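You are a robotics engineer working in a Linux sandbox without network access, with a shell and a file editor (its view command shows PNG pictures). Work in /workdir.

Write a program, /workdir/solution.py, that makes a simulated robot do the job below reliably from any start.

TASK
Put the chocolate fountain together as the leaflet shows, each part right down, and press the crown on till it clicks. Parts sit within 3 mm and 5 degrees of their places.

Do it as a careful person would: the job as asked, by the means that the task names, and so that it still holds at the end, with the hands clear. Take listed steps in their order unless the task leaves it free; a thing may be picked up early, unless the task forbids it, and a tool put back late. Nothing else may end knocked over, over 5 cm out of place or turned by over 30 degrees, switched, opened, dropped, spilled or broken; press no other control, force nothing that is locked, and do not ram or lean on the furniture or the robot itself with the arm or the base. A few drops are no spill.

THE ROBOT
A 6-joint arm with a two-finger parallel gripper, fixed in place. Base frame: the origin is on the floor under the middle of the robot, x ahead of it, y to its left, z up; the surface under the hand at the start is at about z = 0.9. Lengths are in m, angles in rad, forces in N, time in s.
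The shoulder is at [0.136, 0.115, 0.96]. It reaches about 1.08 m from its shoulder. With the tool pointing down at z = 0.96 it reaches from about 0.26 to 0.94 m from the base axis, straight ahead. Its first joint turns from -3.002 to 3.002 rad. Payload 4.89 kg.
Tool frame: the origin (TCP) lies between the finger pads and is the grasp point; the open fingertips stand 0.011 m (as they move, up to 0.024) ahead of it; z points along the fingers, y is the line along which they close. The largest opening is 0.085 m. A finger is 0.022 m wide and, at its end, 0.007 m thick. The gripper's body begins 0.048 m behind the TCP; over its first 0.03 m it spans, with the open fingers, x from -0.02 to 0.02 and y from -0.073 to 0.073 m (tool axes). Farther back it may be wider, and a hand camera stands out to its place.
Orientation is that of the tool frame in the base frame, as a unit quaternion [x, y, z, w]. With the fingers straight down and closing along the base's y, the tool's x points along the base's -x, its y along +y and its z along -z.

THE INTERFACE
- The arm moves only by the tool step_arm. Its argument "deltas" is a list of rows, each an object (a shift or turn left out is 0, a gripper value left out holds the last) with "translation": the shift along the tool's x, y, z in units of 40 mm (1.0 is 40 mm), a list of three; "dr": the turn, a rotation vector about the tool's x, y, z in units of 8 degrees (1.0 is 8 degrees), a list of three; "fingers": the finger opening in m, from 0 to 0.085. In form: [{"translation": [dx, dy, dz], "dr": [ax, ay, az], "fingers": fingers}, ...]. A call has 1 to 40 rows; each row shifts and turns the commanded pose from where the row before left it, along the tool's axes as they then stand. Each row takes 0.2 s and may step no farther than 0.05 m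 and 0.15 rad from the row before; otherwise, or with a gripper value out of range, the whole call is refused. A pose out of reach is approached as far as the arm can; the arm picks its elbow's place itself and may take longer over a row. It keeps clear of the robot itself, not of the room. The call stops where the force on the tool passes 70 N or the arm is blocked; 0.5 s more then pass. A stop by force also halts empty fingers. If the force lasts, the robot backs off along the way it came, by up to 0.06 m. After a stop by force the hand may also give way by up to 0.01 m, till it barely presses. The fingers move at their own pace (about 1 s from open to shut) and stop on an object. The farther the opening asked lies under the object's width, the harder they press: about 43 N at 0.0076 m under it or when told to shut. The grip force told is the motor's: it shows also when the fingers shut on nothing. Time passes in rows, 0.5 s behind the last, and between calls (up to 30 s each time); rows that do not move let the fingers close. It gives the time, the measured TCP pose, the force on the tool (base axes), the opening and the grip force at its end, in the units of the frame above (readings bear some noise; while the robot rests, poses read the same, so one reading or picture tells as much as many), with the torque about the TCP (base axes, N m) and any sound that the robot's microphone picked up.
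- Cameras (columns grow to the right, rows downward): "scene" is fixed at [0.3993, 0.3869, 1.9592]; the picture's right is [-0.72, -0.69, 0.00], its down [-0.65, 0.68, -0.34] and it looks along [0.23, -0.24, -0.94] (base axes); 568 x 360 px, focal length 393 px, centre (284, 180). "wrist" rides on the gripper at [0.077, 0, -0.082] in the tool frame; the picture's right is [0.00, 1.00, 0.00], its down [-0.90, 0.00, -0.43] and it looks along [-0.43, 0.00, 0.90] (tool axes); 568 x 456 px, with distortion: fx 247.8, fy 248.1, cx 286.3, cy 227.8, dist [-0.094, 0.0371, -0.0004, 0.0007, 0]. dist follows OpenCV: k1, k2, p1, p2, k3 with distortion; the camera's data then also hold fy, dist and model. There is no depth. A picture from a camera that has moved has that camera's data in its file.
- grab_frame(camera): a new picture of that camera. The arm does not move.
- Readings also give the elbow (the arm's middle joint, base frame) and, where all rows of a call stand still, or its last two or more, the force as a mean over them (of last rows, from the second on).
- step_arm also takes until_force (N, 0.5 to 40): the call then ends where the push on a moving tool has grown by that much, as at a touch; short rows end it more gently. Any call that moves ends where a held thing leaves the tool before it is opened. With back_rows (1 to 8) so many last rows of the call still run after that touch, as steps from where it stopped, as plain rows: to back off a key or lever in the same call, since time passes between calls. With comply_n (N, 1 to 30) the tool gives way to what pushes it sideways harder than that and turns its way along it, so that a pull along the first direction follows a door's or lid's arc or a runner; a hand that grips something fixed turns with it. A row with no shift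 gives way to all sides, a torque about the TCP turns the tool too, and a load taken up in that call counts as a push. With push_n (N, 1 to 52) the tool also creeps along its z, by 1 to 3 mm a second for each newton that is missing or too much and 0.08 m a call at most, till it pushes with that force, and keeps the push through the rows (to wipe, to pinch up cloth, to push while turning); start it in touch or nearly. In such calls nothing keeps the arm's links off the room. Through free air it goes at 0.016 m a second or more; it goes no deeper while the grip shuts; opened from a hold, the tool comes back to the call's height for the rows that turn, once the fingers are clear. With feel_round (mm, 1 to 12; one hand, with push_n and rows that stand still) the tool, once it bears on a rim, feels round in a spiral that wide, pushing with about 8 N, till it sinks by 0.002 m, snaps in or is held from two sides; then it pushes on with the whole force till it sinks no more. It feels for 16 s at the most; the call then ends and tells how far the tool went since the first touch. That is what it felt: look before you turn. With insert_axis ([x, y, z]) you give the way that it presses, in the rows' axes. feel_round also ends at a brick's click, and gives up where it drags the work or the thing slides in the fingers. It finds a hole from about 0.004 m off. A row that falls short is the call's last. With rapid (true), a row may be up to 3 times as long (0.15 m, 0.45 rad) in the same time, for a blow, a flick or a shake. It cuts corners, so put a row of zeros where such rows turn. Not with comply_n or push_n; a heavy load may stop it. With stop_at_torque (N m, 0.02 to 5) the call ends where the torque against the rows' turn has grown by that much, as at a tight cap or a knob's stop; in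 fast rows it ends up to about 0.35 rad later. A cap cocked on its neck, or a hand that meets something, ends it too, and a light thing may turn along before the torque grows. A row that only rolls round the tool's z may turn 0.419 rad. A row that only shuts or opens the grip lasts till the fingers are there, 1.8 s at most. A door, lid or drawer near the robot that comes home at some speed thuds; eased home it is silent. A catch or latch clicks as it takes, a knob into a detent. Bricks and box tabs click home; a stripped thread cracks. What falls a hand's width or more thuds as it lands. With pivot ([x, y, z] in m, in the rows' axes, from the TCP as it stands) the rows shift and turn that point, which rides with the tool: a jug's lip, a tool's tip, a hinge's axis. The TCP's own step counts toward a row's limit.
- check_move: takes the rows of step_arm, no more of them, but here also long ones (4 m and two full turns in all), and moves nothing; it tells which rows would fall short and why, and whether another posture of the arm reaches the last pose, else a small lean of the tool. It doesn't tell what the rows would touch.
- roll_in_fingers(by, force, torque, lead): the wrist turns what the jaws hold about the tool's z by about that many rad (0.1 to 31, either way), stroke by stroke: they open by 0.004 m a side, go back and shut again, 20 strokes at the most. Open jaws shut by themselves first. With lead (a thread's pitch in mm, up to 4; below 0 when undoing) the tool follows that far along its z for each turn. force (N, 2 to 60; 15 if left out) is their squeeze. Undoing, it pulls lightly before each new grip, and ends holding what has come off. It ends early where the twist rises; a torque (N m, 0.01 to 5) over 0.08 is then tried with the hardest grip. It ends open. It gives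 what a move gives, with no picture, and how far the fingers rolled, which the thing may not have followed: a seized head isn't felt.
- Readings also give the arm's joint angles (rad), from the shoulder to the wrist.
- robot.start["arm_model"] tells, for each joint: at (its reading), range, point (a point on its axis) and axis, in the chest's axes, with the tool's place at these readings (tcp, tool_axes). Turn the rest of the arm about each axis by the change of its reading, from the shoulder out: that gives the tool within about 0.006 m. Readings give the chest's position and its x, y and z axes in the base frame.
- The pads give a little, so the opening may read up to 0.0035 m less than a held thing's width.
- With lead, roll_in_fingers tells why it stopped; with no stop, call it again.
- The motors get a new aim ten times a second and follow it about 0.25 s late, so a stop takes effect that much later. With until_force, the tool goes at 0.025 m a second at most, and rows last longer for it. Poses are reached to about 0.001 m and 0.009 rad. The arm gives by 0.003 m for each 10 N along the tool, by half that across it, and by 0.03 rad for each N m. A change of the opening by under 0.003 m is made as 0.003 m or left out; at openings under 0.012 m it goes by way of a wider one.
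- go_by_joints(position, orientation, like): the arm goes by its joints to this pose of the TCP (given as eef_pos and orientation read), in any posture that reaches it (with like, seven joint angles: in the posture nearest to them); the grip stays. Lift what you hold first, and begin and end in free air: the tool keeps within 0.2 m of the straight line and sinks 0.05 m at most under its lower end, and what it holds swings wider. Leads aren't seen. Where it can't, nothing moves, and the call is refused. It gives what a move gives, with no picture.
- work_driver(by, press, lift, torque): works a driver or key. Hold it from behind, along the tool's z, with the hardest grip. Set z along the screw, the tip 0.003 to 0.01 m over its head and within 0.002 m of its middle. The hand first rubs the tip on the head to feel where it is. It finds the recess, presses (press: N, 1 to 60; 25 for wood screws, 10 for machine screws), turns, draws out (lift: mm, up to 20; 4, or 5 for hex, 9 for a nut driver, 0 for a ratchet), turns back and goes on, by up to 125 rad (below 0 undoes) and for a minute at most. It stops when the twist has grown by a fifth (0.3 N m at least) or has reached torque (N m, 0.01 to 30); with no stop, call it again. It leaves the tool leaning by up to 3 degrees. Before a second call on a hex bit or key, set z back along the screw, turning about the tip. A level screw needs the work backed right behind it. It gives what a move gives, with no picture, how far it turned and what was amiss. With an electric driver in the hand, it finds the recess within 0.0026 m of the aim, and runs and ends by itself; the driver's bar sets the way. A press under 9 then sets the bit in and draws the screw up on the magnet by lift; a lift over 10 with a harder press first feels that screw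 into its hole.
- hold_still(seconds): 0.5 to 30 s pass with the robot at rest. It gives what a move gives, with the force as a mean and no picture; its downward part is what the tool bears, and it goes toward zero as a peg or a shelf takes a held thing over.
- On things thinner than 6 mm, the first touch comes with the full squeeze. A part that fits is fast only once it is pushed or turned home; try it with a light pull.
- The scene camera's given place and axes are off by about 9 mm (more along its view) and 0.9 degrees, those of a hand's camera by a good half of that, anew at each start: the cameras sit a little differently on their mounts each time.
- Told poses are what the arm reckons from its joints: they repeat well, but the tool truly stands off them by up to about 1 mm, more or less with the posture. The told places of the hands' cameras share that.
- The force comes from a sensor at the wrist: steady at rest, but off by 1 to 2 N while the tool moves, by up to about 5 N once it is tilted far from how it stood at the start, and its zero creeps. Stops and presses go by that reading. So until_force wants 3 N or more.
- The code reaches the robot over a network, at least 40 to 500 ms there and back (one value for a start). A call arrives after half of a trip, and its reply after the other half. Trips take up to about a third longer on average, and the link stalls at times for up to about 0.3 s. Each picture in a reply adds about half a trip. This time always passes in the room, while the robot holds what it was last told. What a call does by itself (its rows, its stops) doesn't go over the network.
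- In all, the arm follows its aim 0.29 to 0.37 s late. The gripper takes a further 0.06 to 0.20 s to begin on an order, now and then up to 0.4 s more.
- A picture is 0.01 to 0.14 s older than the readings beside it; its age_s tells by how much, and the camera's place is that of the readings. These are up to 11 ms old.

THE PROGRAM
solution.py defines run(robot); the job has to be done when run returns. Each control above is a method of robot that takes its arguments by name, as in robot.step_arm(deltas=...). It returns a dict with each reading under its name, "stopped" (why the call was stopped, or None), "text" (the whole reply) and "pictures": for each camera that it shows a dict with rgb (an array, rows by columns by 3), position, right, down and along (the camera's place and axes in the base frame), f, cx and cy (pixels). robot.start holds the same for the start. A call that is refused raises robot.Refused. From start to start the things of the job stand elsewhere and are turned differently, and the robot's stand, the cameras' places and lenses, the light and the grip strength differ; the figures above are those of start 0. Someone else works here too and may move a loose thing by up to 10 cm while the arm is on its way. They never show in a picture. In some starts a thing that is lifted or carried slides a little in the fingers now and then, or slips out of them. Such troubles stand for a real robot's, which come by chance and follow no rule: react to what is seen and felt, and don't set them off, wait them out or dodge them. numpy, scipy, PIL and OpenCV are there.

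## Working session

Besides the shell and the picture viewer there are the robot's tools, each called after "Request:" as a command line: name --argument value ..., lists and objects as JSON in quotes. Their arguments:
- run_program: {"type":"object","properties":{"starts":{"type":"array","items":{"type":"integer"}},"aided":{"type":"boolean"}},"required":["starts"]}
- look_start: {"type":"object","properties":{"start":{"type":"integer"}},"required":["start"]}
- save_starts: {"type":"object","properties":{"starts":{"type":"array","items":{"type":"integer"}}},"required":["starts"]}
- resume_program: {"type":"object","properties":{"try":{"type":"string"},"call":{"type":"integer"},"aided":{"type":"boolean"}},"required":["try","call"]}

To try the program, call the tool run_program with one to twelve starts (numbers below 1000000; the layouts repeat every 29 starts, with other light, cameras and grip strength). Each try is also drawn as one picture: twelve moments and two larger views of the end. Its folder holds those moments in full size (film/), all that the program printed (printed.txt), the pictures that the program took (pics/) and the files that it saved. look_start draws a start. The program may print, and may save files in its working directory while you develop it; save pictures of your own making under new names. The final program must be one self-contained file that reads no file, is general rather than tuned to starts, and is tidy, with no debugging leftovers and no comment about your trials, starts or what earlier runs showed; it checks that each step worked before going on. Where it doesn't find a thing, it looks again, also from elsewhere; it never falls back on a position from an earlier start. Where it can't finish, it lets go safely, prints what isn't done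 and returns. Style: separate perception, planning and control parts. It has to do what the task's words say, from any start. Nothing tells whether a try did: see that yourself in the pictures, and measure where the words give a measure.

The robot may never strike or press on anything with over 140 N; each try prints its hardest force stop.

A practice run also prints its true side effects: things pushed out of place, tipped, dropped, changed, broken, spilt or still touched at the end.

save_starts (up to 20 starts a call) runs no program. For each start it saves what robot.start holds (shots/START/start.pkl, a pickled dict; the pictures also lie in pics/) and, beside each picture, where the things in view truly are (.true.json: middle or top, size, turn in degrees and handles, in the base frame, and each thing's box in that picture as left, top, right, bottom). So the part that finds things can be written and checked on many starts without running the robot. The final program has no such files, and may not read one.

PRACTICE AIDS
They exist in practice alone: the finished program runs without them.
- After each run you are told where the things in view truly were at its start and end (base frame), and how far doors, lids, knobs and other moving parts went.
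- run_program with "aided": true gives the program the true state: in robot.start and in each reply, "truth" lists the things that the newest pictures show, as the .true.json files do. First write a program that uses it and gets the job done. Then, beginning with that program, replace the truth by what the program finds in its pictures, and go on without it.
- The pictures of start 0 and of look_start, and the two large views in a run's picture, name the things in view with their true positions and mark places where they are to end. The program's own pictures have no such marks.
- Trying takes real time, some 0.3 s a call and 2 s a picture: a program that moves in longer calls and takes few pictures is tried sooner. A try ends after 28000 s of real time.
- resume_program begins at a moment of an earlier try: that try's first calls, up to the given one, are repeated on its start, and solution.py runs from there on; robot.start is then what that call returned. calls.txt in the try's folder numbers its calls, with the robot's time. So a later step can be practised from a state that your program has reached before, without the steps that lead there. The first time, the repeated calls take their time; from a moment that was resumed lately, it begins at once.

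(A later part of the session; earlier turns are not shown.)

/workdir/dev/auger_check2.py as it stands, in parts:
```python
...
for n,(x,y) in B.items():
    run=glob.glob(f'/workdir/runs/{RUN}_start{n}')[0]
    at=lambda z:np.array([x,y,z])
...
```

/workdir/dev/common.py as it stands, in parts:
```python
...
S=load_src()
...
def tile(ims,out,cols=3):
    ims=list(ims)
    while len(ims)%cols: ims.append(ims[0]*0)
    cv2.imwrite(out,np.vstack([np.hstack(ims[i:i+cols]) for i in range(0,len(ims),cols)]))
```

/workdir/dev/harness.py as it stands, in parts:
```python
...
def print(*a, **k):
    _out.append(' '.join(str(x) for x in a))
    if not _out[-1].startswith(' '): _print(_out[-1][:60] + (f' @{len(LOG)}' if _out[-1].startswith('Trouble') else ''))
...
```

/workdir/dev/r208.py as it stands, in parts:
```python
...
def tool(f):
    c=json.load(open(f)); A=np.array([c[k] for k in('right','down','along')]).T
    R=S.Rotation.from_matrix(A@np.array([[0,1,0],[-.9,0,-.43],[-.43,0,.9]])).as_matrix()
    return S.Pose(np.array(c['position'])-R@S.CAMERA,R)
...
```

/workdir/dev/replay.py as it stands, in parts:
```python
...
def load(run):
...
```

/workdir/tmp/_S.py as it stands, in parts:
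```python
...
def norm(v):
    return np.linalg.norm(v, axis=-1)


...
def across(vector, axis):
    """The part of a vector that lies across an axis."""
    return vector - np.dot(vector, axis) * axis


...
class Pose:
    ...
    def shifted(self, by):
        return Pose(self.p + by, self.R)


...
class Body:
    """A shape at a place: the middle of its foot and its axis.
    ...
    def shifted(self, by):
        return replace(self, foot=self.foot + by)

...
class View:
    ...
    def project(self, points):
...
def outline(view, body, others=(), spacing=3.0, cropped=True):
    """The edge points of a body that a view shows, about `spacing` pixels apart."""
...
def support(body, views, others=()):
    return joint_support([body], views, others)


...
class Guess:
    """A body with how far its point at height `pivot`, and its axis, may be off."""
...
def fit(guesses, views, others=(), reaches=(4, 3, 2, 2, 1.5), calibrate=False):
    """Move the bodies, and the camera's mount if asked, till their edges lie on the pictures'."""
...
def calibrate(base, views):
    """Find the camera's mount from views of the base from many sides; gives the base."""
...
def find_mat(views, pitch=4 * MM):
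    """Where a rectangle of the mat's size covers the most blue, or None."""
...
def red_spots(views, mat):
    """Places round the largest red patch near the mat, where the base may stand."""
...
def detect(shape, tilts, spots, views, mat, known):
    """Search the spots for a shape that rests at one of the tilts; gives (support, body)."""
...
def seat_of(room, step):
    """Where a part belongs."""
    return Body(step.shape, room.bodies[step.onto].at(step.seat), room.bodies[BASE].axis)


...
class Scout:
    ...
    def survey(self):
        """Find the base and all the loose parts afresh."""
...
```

View /workdir/tmp/m.png

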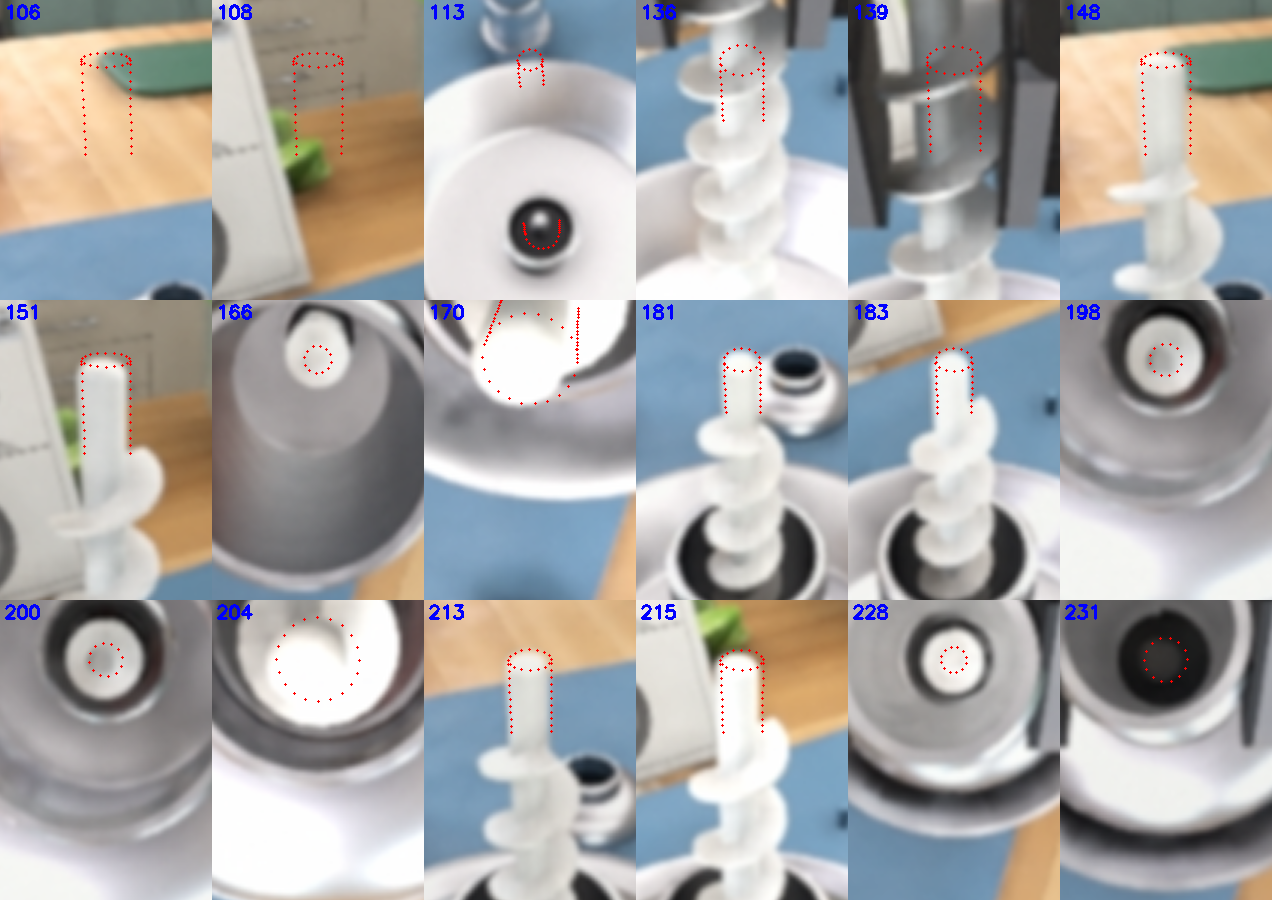

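Request:
run_program --starts '[314,315,316,317,318,319,320,321,324,325,327,328]'

```text
start 314: the program ran to its end; ended at 678 s after 296 calls; force stops 0; side effects: none; picture: runs/054_start314/film.png
truly, at the start (base frame, m): fountain base middle [0.61, 0.249, 0.958], turned 19.0 degrees; fountain basin middle [0.735, 0.636, 0.925], turned 91.0 degrees; auger middle [0.735, 0.12, 0.984], turned -90.0 degrees; lower tower middle [0.561, -0.077, 0.953], turned -84.0 degrees; upper tower middle [0.591, 0.645, 0.957], turned -26.0 degrees; large tier middle [0.704, 0.005, 0.925], turned -125.0 degrees; medium tier middle [0.513, 0.017, 0.924], turned 179.0 degrees; small tier middle [0.746, 0.435, 0.922], turned 10.0 degrees; fountain crown middle [0.512, 0.644, 0.919], turned 13.0 degrees; blue draining board middle [0.665, 0.27, 0.912], turned -90.0 degrees
truly, at the end (base frame, m): fountain base middle [0.61, 0.25, 0.958], turned 19.0 degrees; fountain basin middle [0.61, 0.25, 0.995], turned 76.0 degrees; auger middle [0.61, 0.249, 1.066], turned -75.0 degrees; upper tower middle [0.61, 0.249, 1.106], turned -56.0 degrees; large tier middle [0.61, 0.251, 1.031], turned -108.0 degrees; medium tier middle [0.61, 0.249, 1.076], turned 164.0 degrees; small tier middle [0.611, 0.25, 1.117], turned 25.0 degrees; fountain crown middle [0.61, 0.249, 1.156], turned -15.0 degrees; blue draining board middle [0.665, 0.27, 0.912], turned -90.0 degrees
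truly, parts that move: salad spinner lid turns from 0 (shut) to 100 (open) degrees: -0 at the start, -0 to -0 on the way, -0 at the end; salad spinner crank turns from 0 (shut) to 360 (open) degrees: 0 at the start, 0 to 0 on the way, 0 at the end; spinner basket turns from 0 (shut) to 360 (open) degrees: 0 at the start, 0 to 0 on the way, 0 at the end
Trouble: stopped in row 6: the held thing left the tool; the commanded pose is now the measured one.
Trouble: stopped in row 1: the held thing left the tool; the commanded pose is now the measured one.
The fountain is put together and its crown has clicked.

start 315: the program ran to its end; ended at 637 s after 275 calls; force stops 0; side effects: none; picture: runs/054_start315/film.png
truly, at the start (base frame, m): fountain base middle [0.772, 0.258, 0.958], turned 167.0 degrees; fountain basin middle [0.805, 0.575, 0.925], turned -2.0 degrees; auger middle [0.835, 0.12, 0.984], turned -90.0 degrees; lower tower middle [0.614, 0.23, 0.953], turned 81.0 degrees; upper tower middle [0.521, 0.517, 0.92], turned 91.0 degrees; large tier middle [0.832, 0.008, 0.925], turned 98.0 degrees; medium tier middle [0.626, 0.002, 0.924], turned -23.0 degrees; small tier middle [0.845, 0.425, 0.922], turned -85.0 degrees; fountain crown middle [0.607, 0.652, 0.916], turned 13.0 degrees
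truly, at the end (base frame, m): fountain base middle [0.772, 0.258, 0.958], turned 167.0 degrees; fountain basin middle [0.772, 0.258, 0.995], turned -32.0 degrees; lower tower middle [0.772, 0.257, 1.026], turned 80.0 degrees; upper tower middle [0.772, 0.258, 1.106], turned -60.0 degrees; large tier middle [0.772, 0.258, 1.031], turned 113.0 degrees; medium tier middle [0.773, 0.258, 1.076], turned -83.0 degrees; small tier middle [0.773, 0.257, 1.117], turned -86.0 degrees; fountain crown middle [0.772, 0.258, 1.156], turned -42.0 degrees
truly, parts that move: salad spinner lid turns from 0 (shut) to 100 (open) degrees: -0 at the start, -0 to -0 on the way, -0 at the end; spinner basket turns from 0 (shut) to 360 (open) degrees: 0 at the start, 0 to 0 on the way, 0 at the end; salad spinner crank turns from 0 (shut) to 360 (open) degrees: 0 at the start, 0 to 0 on the way, 0 at the end
The fountain is put together and its crown has clicked.

start 316: the program ran to its end; ended at 827 s after 407 calls; force stops 0; side effects: none; picture: runs/054_start316/film.png
truly, at the start (base frame, m): fountain base middle [0.589, 0.141, 0.958], turned -119.0 degrees; fountain basin middle [0.76, 0.44, 0.925], turned -90.0 degrees; auger middle [0.785, 0.02, 0.984], turned -90.0 degrees; lower tower middle [0.801, 0.228, 0.953], turned 11.0 degrees; upper tower middle [0.614, 0.405, 0.957], turned 171.0 degrees; large tier middle [0.773, -0.194, 0.925], turned 80.0 degrees; medium tier middle [0.551, -0.151, 0.923], turned -153.0 degrees; small tier middle [0.56, 0.314, 0.922], turned 104.0 degrees; fountain crown middle [0.57, 0.501, 0.919], turned 30.0 degrees
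truly, at the end (base frame, m): fountain base middle [0.592, 0.16, 0.958], turned -122.0 degrees; fountain basin middle [0.592, 0.16, 0.995], turned -81.0 degrees; upper tower middle [0.593, 0.159, 1.106], turned 142.0 degrees; large tier middle [0.593, 0.158, 1.031], turned 111.0 degrees; medium tier middle [0.594, 0.159, 1.076], turned -147.0 degrees; small tier middle [0.593, 0.159, 1.117], turned 86.0 degrees; fountain crown middle [0.593, 0.159, 1.156], turned 11.0 degrees
truly, parts that move: salad spinner lid turns from 0 (shut) to 100 (open) degrees: -0 at the start, -0 to -0 on the way, -0 at the end; salad spinner crank turns from 0 (shut) to 360 (open) degrees: 0 at the start, 0 to 0 on the way, 0 at the end; spinner basket turns from 0 (shut) to 360 (open) degrees: 0 at the start, 0 to 0 on the way, 0 at the end
Trouble: stopped in row 5: the held thing left the tool; the commanded pose is now the measured one.
Trouble: the basin has been moved.
Trouble: the base is not to be found.
The fountain is put together and its crown has clicked.

start 317: the program ran to its end; ended at 556 s after 281 calls; force stops 0; side effects: none; picture: runs/054_start317/film.png
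truly, at the start (base frame, m): fountain base middle [0.849, 0.216, 0.958], turned 150.0 degrees; fountain basin middle [0.866, 0.501, 0.925], turned 170.0 degrees; auger middle [0.885, 0.02, 0.984], turned -90.0 degrees; lower tower middle [0.724, -0.047, 0.953], turned -73.0 degrees; upper tower middle [0.705, 0.41, 0.957], turned -90.0 degrees; large tier middle [0.878, -0.177, 0.925], turned -78.0 degrees; medium tier middle [0.693, -0.197, 0.923], turned -136.0 degrees; small tier middle [0.676, 0.319, 0.922], turned 55.0 degrees; fountain crown middle [0.654, 0.555, 0.916], turned -104.0 degrees
truly, at the end (base frame, m): fountain base middle [0.849, 0.216, 0.958], turned 150.0 degrees; fountain basin middle [0.849, 0.216, 0.995], turned 154.0 degrees; upper tower middle [0.85, 0.215, 1.106], turned -135.0 degrees; large tier middle [0.85, 0.215, 1.031], turned -47.0 degrees; medium tier middle [0.85, 0.215, 1.076], turned -105.0 degrees; small tier middle [0.851, 0.215, 1.117], turned 25.0 degrees; fountain crown middle [0.85, 0.215, 1.156], turned -170.0 degrees
truly, parts that move: salad spinner lid turns from 0 (shut) to 100 (open) degrees: -0 at the start, -0 to -0 on the way, -0 at the end; spinner basket turns from 0 (shut) to 360 (open) degrees: 0 at the start, 0 to 0 on the way, 0 at the end; salad spinner crank turns from 0 (shut) to 360 (open) degrees: 0 at the start, 0 to 0 on the way, 0 at the end
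Trouble: the basin has been moved.
The fountain is put together and its crown has clicked.

start 318: the program ran to its end; ended at 516 s after 254 calls; force stops 0; side effects: none; picture: runs/054_start318/film.png
truly, at the start (base frame, m): fountain base middle [0.72, 0.17, 0.958], turned -90.0 degrees; fountain basin middle [0.81, 0.44, 0.925], turned -90.0 degrees; auger middle [0.835, 0.02, 0.984], turned -90.0 degrees; lower tower middle [0.873, 0.103, 0.953], turned -69.0 degrees; upper tower middle [0.861, 0.271, 0.957], turned 111.0 degrees; large tier middle [0.835, -0.115, 0.925], turned -90.0 degrees; medium tier middle [0.612, -0.128, 0.924], turned 143.0 degrees; small tier middle [0.654, 0.323, 0.922], turned 124.0 degrees; fountain crown middle [0.65, 0.555, 0.919], turned -82.0 degrees; blue draining board middle [0.765, 0.17, 0.912], turned -90.0 degrees
truly, at the end (base frame, m): fountain base middle [0.72, 0.17, 0.958], turned -90.0 degrees; fountain basin middle [0.72, 0.17, 0.995], turned -105.0 degrees; upper tower middle [0.72, 0.17, 1.106], turned 140.0 degrees; large tier middle [0.721, 0.17, 1.031], turned -76.0 degrees; medium tier middle [0.72, 0.17, 1.076], turned 112.0 degrees; small tier middle [0.72, 0.17, 1.117], turned 109.0 degrees; fountain crown middle [0.72, 0.17, 1.156], turned -109.0 degrees; blue draining board middle [0.765, 0.17, 0.912], turned -90.0 degrees
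truly, parts that move: salad spinner lid turns from 0 (shut) to 100 (open) degrees: -0 at the start, -0 to -0 on the way, -0 at the end; spinner basket turns from 0 (shut) to 360 (open) degrees: 0 at the start, 0 to 0 on the way, 0 at the end; salad spinner crank turns from 0 (shut) to 360 (open) degrees: 0 at the start, 0 to 0 on the way, 0 at the end
The fountain is put together and its crown has clicked.

start 319: the program ran to its end; ended at 811 s after 358 calls; force stops 0; side effects: none; picture: runs/054_start319/film.png
truly, at the start (base frame, m): fountain base middle [0.659, 0.139, 0.958], turned -18.0 degrees; fountain basin middle [0.81, 0.513, 0.925], turned 8.0 degrees; auger middle [0.829, 0.001, 0.984], turned -90.0 degrees; lower tower middle [0.761, 0.005, 0.953], turned 84.0 degrees; upper tower middle [0.846, 0.269, 0.957], turned 32.0 degrees; large tier middle [0.829, -0.134, 0.925], turned -90.0 degrees; medium tier middle [0.653, -0.168, 0.924], turned 95.0 degrees; small tier middle [0.626, -0.022, 0.922], turned 158.0 degrees; fountain crown middle [0.593, 0.515, 0.917], turned -55.0 degrees; pasta dough piece middle [0.72, -0.41, 0.908], turned 100.0 degrees
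truly, at the end (base frame, m): fountain base middle [0.659, 0.139, 0.958], turned -18.0 degrees; fountain basin middle [0.658, 0.139, 0.995], turned -22.0 degrees; upper tower middle [0.659, 0.137, 1.106], turned 66.0 degrees; large tier middle [0.659, 0.139, 1.031], turned -82.0 degrees; medium tier middle [0.659, 0.138, 1.076], turned 76.0 degrees; small tier middle [0.659, 0.138, 1.117], turned 158.0 degrees; fountain crown middle [0.659, 0.137, 1.156], turned -102.0 degrees; pasta dough piece middle [0.72, -0.41, 0.908], turned 100.0 degrees
truly, parts that move: salad spinner lid turns from 0 (shut) to 100 (open) degrees: -0 at the start, -0 to -0 on the way, -0 at the end; spinner basket turns from 0 (shut) to 360 (open) degrees: 0 at the start, 0 to 0 on the way, 0 at the end; salad spinner crank turns from 0 (shut) to 360 (open) degrees: 0 at the start, 0 to 0 on the way, 0 at the end
Trouble: stopped in row 9: the held thing left the tool; the commanded pose is now the measured one.
Trouble: the stack does not show where it was.
The fountain is put together and its crown has clicked.

start 320: the program ran to its end; ended at 561 s after 278 calls; force stops 0; side effects: none; picture: runs/054_start320/film.png
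truly, at the start (base frame, m): fountain base middle [0.699, 0.154, 0.958], turned -78.0 degrees; fountain basin middle [0.734, 0.476, 0.925], turned -178.0 degrees; auger middle [0.785, 0.02, 0.984], turned -90.0 degrees; lower tower middle [0.585, 0.0, 0.953], turned 148.0 degrees; upper tower middle [0.836, 0.256, 0.957], turned -156.0 degrees; large tier middle [0.785, -0.115, 0.925], turned -90.0 degrees; medium tier middle [0.632, -0.13, 0.924], turned -132.0 degrees; small tier middle [0.546, 0.257, 0.921], turned -79.0 degrees; fountain crown middle [0.549, 0.537, 0.917], turned -79.0 degrees; blue draining board middle [0.715, 0.17, 0.912], turned -90.0 degrees
truly, at the end (base frame, m): fountain base middle [0.699, 0.154, 0.958], turned -78.0 degrees; fountain basin middle [0.699, 0.154, 0.995], turned 167.0 degrees; upper tower middle [0.7, 0.153, 1.106], turned -126.0 degrees; large tier middle [0.7, 0.153, 1.031], turned -75.0 degrees; medium tier middle [0.699, 0.153, 1.076], turned -117.0 degrees; small tier middle [0.7, 0.153, 1.117], turned -113.0 degrees; fountain crown middle [0.7, 0.153, 1.156], turned -135.0 degrees; blue draining board middle [0.715, 0.17, 0.912], turned -90.0 degrees
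truly, parts that move: salad spinner lid turns from 0 (shut) to 100 (open) degrees: -0 at the start, -0 to -0 on the way, -0 at the end; spinner basket turns from 0 (shut) to 360 (open) degrees: 0 at the start, 0 to 0 on the way, 0 at the end; salad spinner crank turns from 0 (shut) to 360 (open) degrees: 0 at the start, 0 to 0 on the way, 0 at the end
Trouble: the medium tier has been moved.
The fountain is put together and its crown has clicked.

start 321: the program ran to its end; ended at 531 s after 278 calls; force stops 0; side effects: none; picture: runs/054_start321/film.png
truly, at the start (base frame, m): fountain base middle [0.66, 0.182, 0.956], turned -3.0 degrees; fountain basin middle [0.856, 0.439, 0.925], turned -90.0 degrees; auger middle [0.88, 0.019, 0.984], turned -90.0 degrees; lower tower middle [0.826, 0.081, 0.953], turned 12.0 degrees; upper tower middle [0.701, 0.41, 0.957], turned -90.0 degrees; large tier middle [0.876, -0.158, 0.925], turned 28.0 degrees; medium tier middle [0.682, -0.122, 0.924], turned 27.0 degrees; small tier middle [0.89, 0.277, 0.922], turned 101.0 degrees; fountain crown middle [0.676, 0.527, 0.919], turned 61.0 degrees
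truly, at the end (base frame, m): fountain base middle [0.713, 0.183, 0.958], turned -3.0 degrees; fountain basin middle [0.713, 0.182, 0.995], turned -90.0 degrees; lower tower middle [0.713, 0.183, 1.026], turned 28.0 degrees; upper tower middle [0.714, 0.182, 1.106], turned -105.0 degrees; large tier middle [0.714, 0.182, 1.031], turned 58.0 degrees; medium tier middle [0.714, 0.182, 1.076], turned 42.0 degrees; small tier middle [0.714, 0.182, 1.117], turned 102.0 degrees; fountain crown middle [0.714, 0.182, 1.156], turned 32.0 degrees
truly, parts that move: salad spinner lid turns from 0 (shut) to 100 (open) degrees: -0 at the start, -0 to -0 on the way, -0 at the end; spinner basket turns from 0 (shut) to 360 (open) degrees: 0 at the start, 0 to 0 on the way, 0 at the end; salad spinner crank turns from 0 (shut) to 360 (open) degrees: 0 at the start, 0 to 0 on the way, 0 at the end
The fountain is put together and its crown has clicked.

start 324: the program ran to its end; ended at 698 s after 335 calls; force stops 0; side effects: none; picture: runs/054_start324/film.png
truly, at the start (base frame, m): fountain base middle [0.609, 0.281, 0.955], turned 176.0 degrees; fountain basin middle [0.81, 0.54, 0.925], turned -90.0 degrees; auger middle [0.835, 0.12, 0.984], turned -90.0 degrees; lower tower middle [0.898, 0.225, 0.953], turned 87.0 degrees; upper tower middle [0.813, 0.307, 0.957], turned 67.0 degrees; large tier middle [0.827, 0.006, 0.925], turned 83.0 degrees; medium tier middle [0.593, -0.039, 0.923], turned 12.0 degrees; small tier middle [0.624, 0.114, 0.922], turned 100.0 degrees; fountain crown middle [0.663, 0.643, 0.919], turned 107.0 degrees
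truly, at the end (base frame, m): fountain base middle [0.669, 0.281, 0.958], turned 176.0 degrees; fountain basin middle [0.668, 0.281, 0.995], turned -105.0 degrees; upper tower middle [0.669, 0.281, 1.106], turned 67.0 degrees; large tier middle [0.669, 0.281, 1.031], turned 112.0 degrees; medium tier middle [0.669, 0.281, 1.076], turned -6.0 degrees; small tier middle [0.67, 0.281, 1.117], turned 86.0 degrees; fountain crown middle [0.669, 0.281, 1.156], turned 91.0 degrees
truly, parts that move: salad spinner lid turns from 0 (shut) to 100 (open) degrees: -0 at the start, -0 to -0 on the way, -0 at the end; salad spinner crank turns from 0 (shut) to 360 (open) degrees: 0 at the start, 0 to 0 on the way, 0 at the end; spinner basket turns from 0 (shut) to 360 (open) degrees: 0 at the start, 0 to 0 on the way, 0 at the end
Trouble: the basin has been moved.
The fountain is put together and its crown has clicked.

start 325: the program ran to its end; ended at 560 s after 253 calls; force stops 0; side effects: none; picture: runs/054_start325/film.png
truly, at the start (base frame, m): fountain base middle [0.847, 0.218, 0.958], turned -15.0 degrees; fountain basin middle [0.851, 0.476, 0.925], turned 14.0 degrees; auger middle [0.885, 0.02, 0.984], turned -90.0 degrees; lower tower middle [0.794, 0.001, 0.953], turned 12.0 degrees; upper tower middle [0.672, 0.42, 0.957], turned -144.0 degrees; large tier middle [0.885, -0.115, 0.925], turned -90.0 degrees; medium tier middle [0.735, -0.138, 0.924], turned 171.0 degrees; small tier middle [0.674, 0.308, 0.922], turned -115.0 degrees; fountain crown middle [0.68, 0.532, 0.919], turned 165.0 degrees
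truly, at the end (base frame, m): fountain base middle [0.847, 0.218, 0.958], turned -15.0 degrees; fountain basin middle [0.847, 0.218, 0.995], turned -1.0 degrees; lower tower middle [0.848, 0.218, 1.026], turned 11.0 degrees; upper tower middle [0.848, 0.217, 1.106], turned 170.0 degrees; large tier middle [0.848, 0.217, 1.031], turned -75.0 degrees; medium tier middle [0.849, 0.217, 1.076], turned -174.0 degrees; small tier middle [0.848, 0.217, 1.117], turned -145.0 degrees; fountain crown middle [0.848, 0.217, 1.156], turned 104.0 degrees
truly, parts that move: salad spinner lid turns from 0 (shut) to 100 (open) degrees: -0 at the start, -0 to -0 on the way, -0 at the end; spinner basket turns from 0 (shut) to 360 (open) degrees: 0 at the start, 0 to 0 on the way, 0 at the end; salad spinner crank turns from 0 (shut) to 360 (open) degrees: 0 at the start, 0 to 0 on the way, 0 at the end
The fountain is put together and its crown has clicked.

start 327: the program ran to its end; ended at 675 s after 284 calls; force stops 0; side effects: none; picture: runs/054_start327/film.png
truly, at the start (base frame, m): fountain base middle [0.758, 0.276, 0.958], turned -99.0 degrees; fountain basin middle [0.744, 0.605, 0.925], turned -173.0 degrees; auger middle [0.785, 0.07, 0.984], turned -90.0 degrees; lower tower middle [0.49, 0.084, 0.925], turned -98.0 degrees; upper tower middle [0.83, 0.436, 0.957], turned -3.0 degrees; large tier middle [0.785, -0.065, 0.925], turned -90.0 degrees; medium tier middle [0.611, -0.049, 0.924], turned 47.0 degrees; small tier middle [0.572, 0.335, 0.922], turned -121.0 degrees; fountain crown middle [0.606, 0.618, 0.917], turned 9.0 degrees
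truly, at the end (base frame, m): fountain base middle [0.758, 0.276, 0.958], turned -99.0 degrees; fountain basin middle [0.757, 0.276, 0.995], turned 154.0 degrees; upper tower middle [0.758, 0.276, 1.106], turned -18.0 degrees; large tier middle [0.759, 0.276, 1.031], turned -73.0 degrees; medium tier middle [0.758, 0.276, 1.076], turned -13.0 degrees; small tier middle [0.758, 0.276, 1.117], turned -151.0 degrees; fountain crown middle [0.758, 0.276, 1.156], turned -17.0 degrees
truly, parts that move: salad spinner lid turns from 0 (shut) to 100 (open) degrees: -0 at the start, -0 to -0 on the way, -0 at the end; spinner basket turns from 0 (shut) to 360 (open) degrees: 0 at the start, 0 to 0 on the way, 0 at the end; salad spinner crank turns from 0 (shut) to 360 (open) degrees: 0 at the start, 0 to 0 on the way, 0 at the end
Trouble: stopped in row 6: the held thing left the tool; the commanded pose is now the measured one.
The fountain is put together and its crown has clicked.

start 328: the program ran to its end; ended at 496 s after 239 calls; force stops 0; side effects: none; picture: runs/054_start328/film.png
truly, at the start (base frame, m): fountain base middle [0.669, 0.086, 0.958], turned -101.0 degrees; fountain basin middle [0.81, 0.39, 0.925], turned -90.0 degrees; auger middle [0.835, -0.03, 0.984], turned -90.0 degrees; lower tower middle [0.894, 0.143, 0.953], turned -140.0 degrees; upper tower middle [0.512, 0.362, 0.92], turned 84.0 degrees; large tier middle [0.828, -0.119, 0.925], turned -180.0 degrees; medium tier middle [0.674, -0.123, 0.924], turned 84.0 degrees; small tier middle [0.665, 0.26, 0.922], turned -90.0 degrees; fountain crown middle [0.607, 0.462, 0.919], turned 90.0 degrees
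truly, at the end (base frame, m): fountain base middle [0.669, 0.086, 0.958], turned -101.0 degrees; fountain basin middle [0.669, 0.087, 0.995], turned -105.0 degrees; auger middle [0.669, 0.086, 1.066], turned -90.0 degrees; upper tower middle [0.668, 0.085, 1.106], turned -74.0 degrees; large tier middle [0.67, 0.086, 1.031], turned -165.0 degrees; medium tier middle [0.668, 0.085, 1.076], turned 95.0 degrees; small tier middle [0.669, 0.086, 1.117], turned -105.0 degrees; fountain crown middle [0.668, 0.085, 1.156], turned 65.0 degrees
truly, parts that move: salad spinner lid turns from 0 (shut) to 100 (open) degrees: -0 at the start, -0 to -0 on the way, -0 at the end; spinner basket turns from 0 (shut) to 360 (open) degrees: 0 at the start, 0 to 0 on the way, 0 at the end; salad spinner crank turns from 0 (shut) to 360 (open) degrees: 0 at the start, 0 to 0 on the way, 0 at the end
The fountain is put together and its crown has clicked.
```

View /workdir/runs/054_start316/film.png

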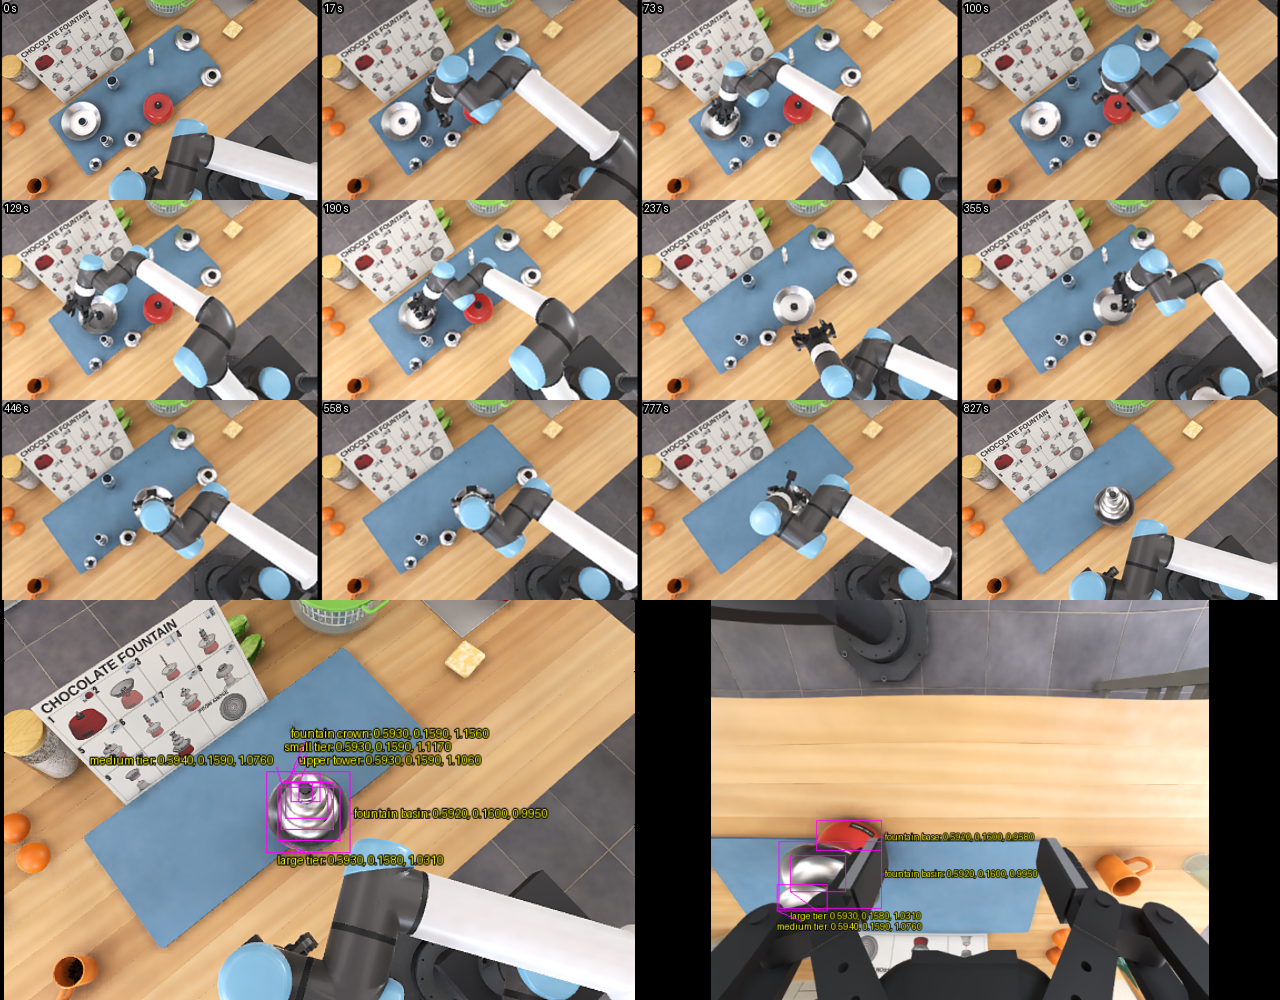

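```bash
cd /workdir && cat > dev/auger_check3.py <<'E'
"""The auger against its seated outline, with the camera calibrated from the try's survey."""
from replay import *
RUN=sys.argv[1]; ims=[]
for n,xy in eval(sys.argv[2]).items():
    ids,view,mount=load(f'{RUN}_start{n}')
    views=[view(i) for i in ids[1:9]]
    mat=S.find_mat(views[:3]); _,base=S.detect(S.BASE,[0],S.red_spots(views[:3],mat),views[:3],mat,[]); S.calibrate(base,views)
    room=types.SimpleNamespace(bodies={S.BASE:S.Body(S.BASE,np.append(xy,S.MAT_Z),S.UP)})
    for st in S.LEAFLET: room.bodies[st.shape]=S.seat_of(room,st)
    B=room.bodies; aug=B[S.AUGER]; known=[B[s] for s in (S.BASE,S.BASIN,S.LOWER_TOWER)]
    vs=[v for v in map(view,ids) if S.norm(S.across(B[S.LOWER_TOWER].middle-v.told.p,v.tool.R@S.CLEAR_SIGHT))<.008 and S.norm(v.told.p-aug.middle)<.35]
    vs=[v for v in vs if S.support(B[S.LOWER_TOWER],[v],known)>.4][:2]
    hits=[S.fit([S.Guess(aug.shifted(dz*S.UP),np.array([.001,.001,.01]),.03)],vs,known,(4,3,2,1.5))[0] for dz in(0,.005,.01,.015,.02)]
    a=max(hits,key=lambda h:S.support(h,vs,known))
    print(n,len(vs),round(S.support(a,vs,known),2),(a.middle-aug.middle)*1e3,round(a.tilt/S.DEG,1),flush=True)
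    v=vs[-1]; u=v.project(aug.top)
    M=np.array([[-2.2,0,106+2.2*u[0]],[0,-2.2,40+2.2*u[1]]]); t=cv2.warpAffine(np.uint8(v.image)[:,:,::-1],M,(212,260),flags=cv2.INTER_CUBIC)
    for q in S.outline(v,aug,known,2,False).uv: cv2.circle(t,tuple(np.int32(M@np.r_[q,1]).tolist()),1,(0,0,255),-1)
    cv2.putText(t,str(n),(4,18),0,.6,(255,0,0),2); ims.append(t)
tile(ims,'/workdir/tmp/m.png',6)
E
cd dev; python3 auger_check3.py 054 "{314:(.61,.25),315:(.772,.258),316:(.592,.160),317:(.849,.216),318:(.72,.17),319:(.659,.139),320:(.699,.154),321:(.713,.183),324:(.669,.281),325:(.847,.218),327:(.758,.276),328:(.669,.086)}"
python3 - <<'E'
import glob,cv2,numpy as np
ims=[]
for n in (314,315,316,317,318,319,320,321,324,325,327,328):
    f=sorted(glob.glob(f'/workdir/runs/054_start{n}/film/11_*'))[0]; im=cv2.resize(cv2.imread(f),(318,202),interpolation=cv2.INTER_AREA); cv2.putText(im,str(n),(4,20),0,.7,(0,0,255),2); ims.append(im)
cv2.imwrite('/workdir/tmp/ends.png',np.vstack([cv2.imread('/workdir/tmp/m.png')]+[np.hstack(ims[i:i+4]) for i in range(0,12,4)]))
E
```

```text
314 2 0.4 [-0.92  0.01  0.53] 0.6
315 2 0.52 [-0.16  0.12 -0.98] 0.2
316 2 0.55 [-0.14  0.45 -0.41] 0.3
317 2 0.53 [-0.28  0.35 -1.35] 0.2
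318 2 0.52 [-0.33  0.62 -0.59] 0.4
319 2 0.56 [-0.22 -0.46 -1.12] 0.4
320 2 0.53 [-0.47  0.09 -1.27] 0.3
321 2 0.41 [ 0.09 -0.72 -0.42] 0.5
324 2 0.42 [-0.08  0.52 -0.65] 0.3
325 2 0.52 [ 0.25  0.14 -1.17] 0.2
327 2 0.46 [-0.06 -0.   -0.79] 0.1
328 2 0.42 [0.15 0.32 0.28] 0.2
```

View /workdir/tmp/ends.png

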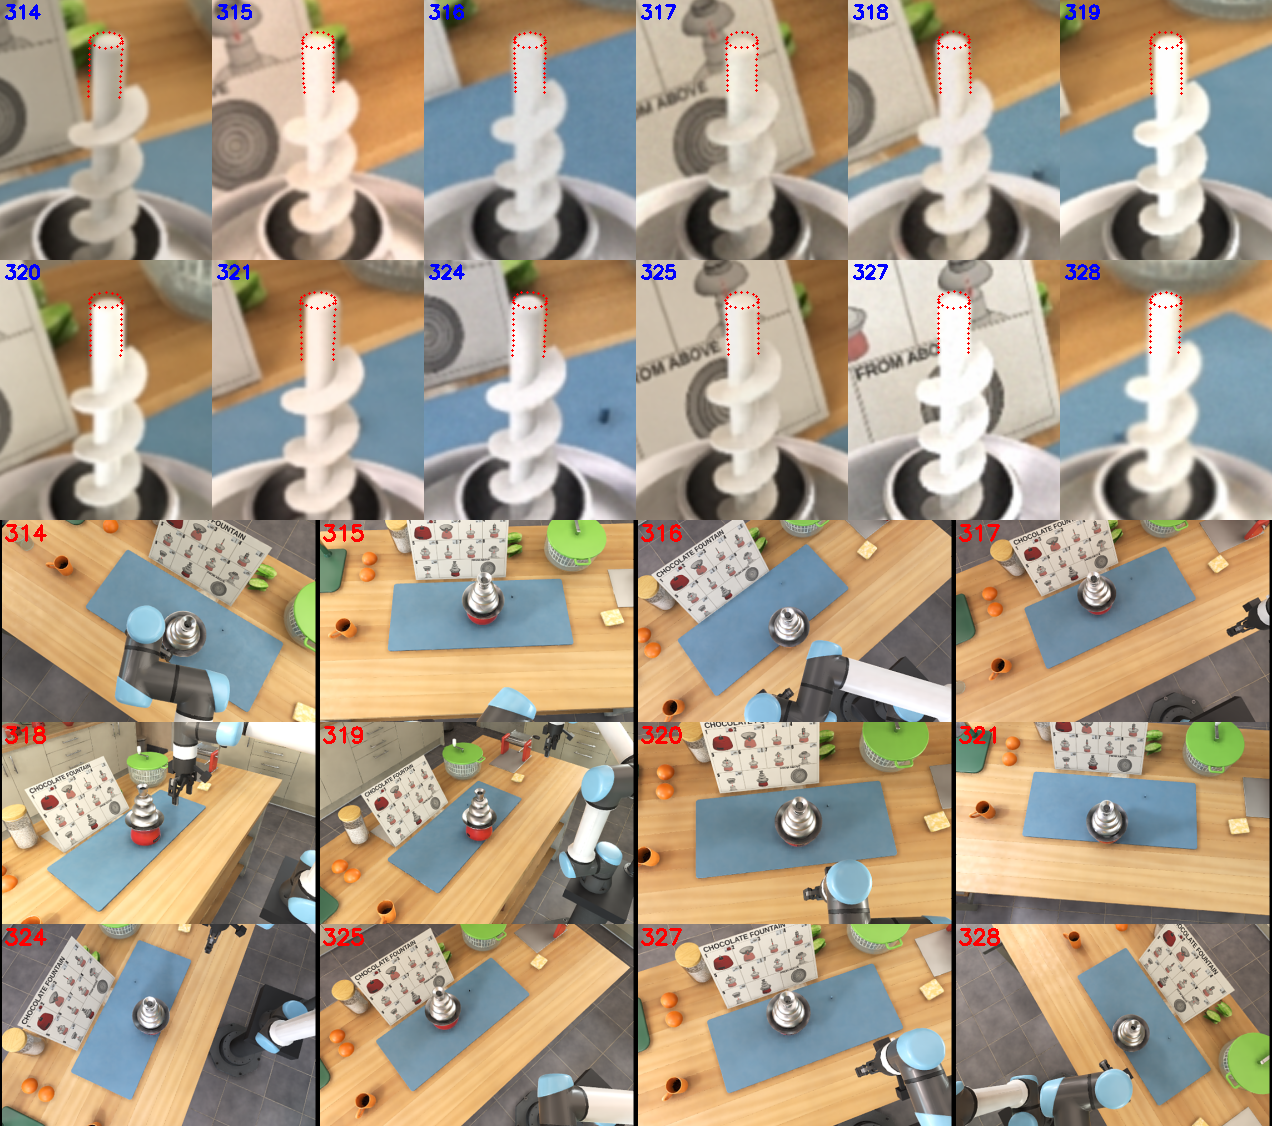

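```bash
cd /workdir && cmp solution.py tmp/solution_053.py && echo same_as_tested && wc -l solution.py && python3 -c "import ast;ast.parse(open('solution.py').read());print('parses')" && grep -nE "truth|dbg|open\(|pickle|imwrite|np\.load|np\.save|start [0-9]+|TODO" solution.py | head; grep -nE "^(import|from) " solution.py; ls; ls -t tries 2>/dev/null | head -30
```

```text
same_as_tested
2173 solution.py
parses
7:from dataclasses import dataclass, field, replace
8:from itertools import product
10:import cv2
11:import numpy as np
12:from scipy import ndimage
13:from scipy.spatial.transform import Rotation
build.sh
dev
lib0.py
pics
runs
shots
solution.py
src
start0
tmp
```

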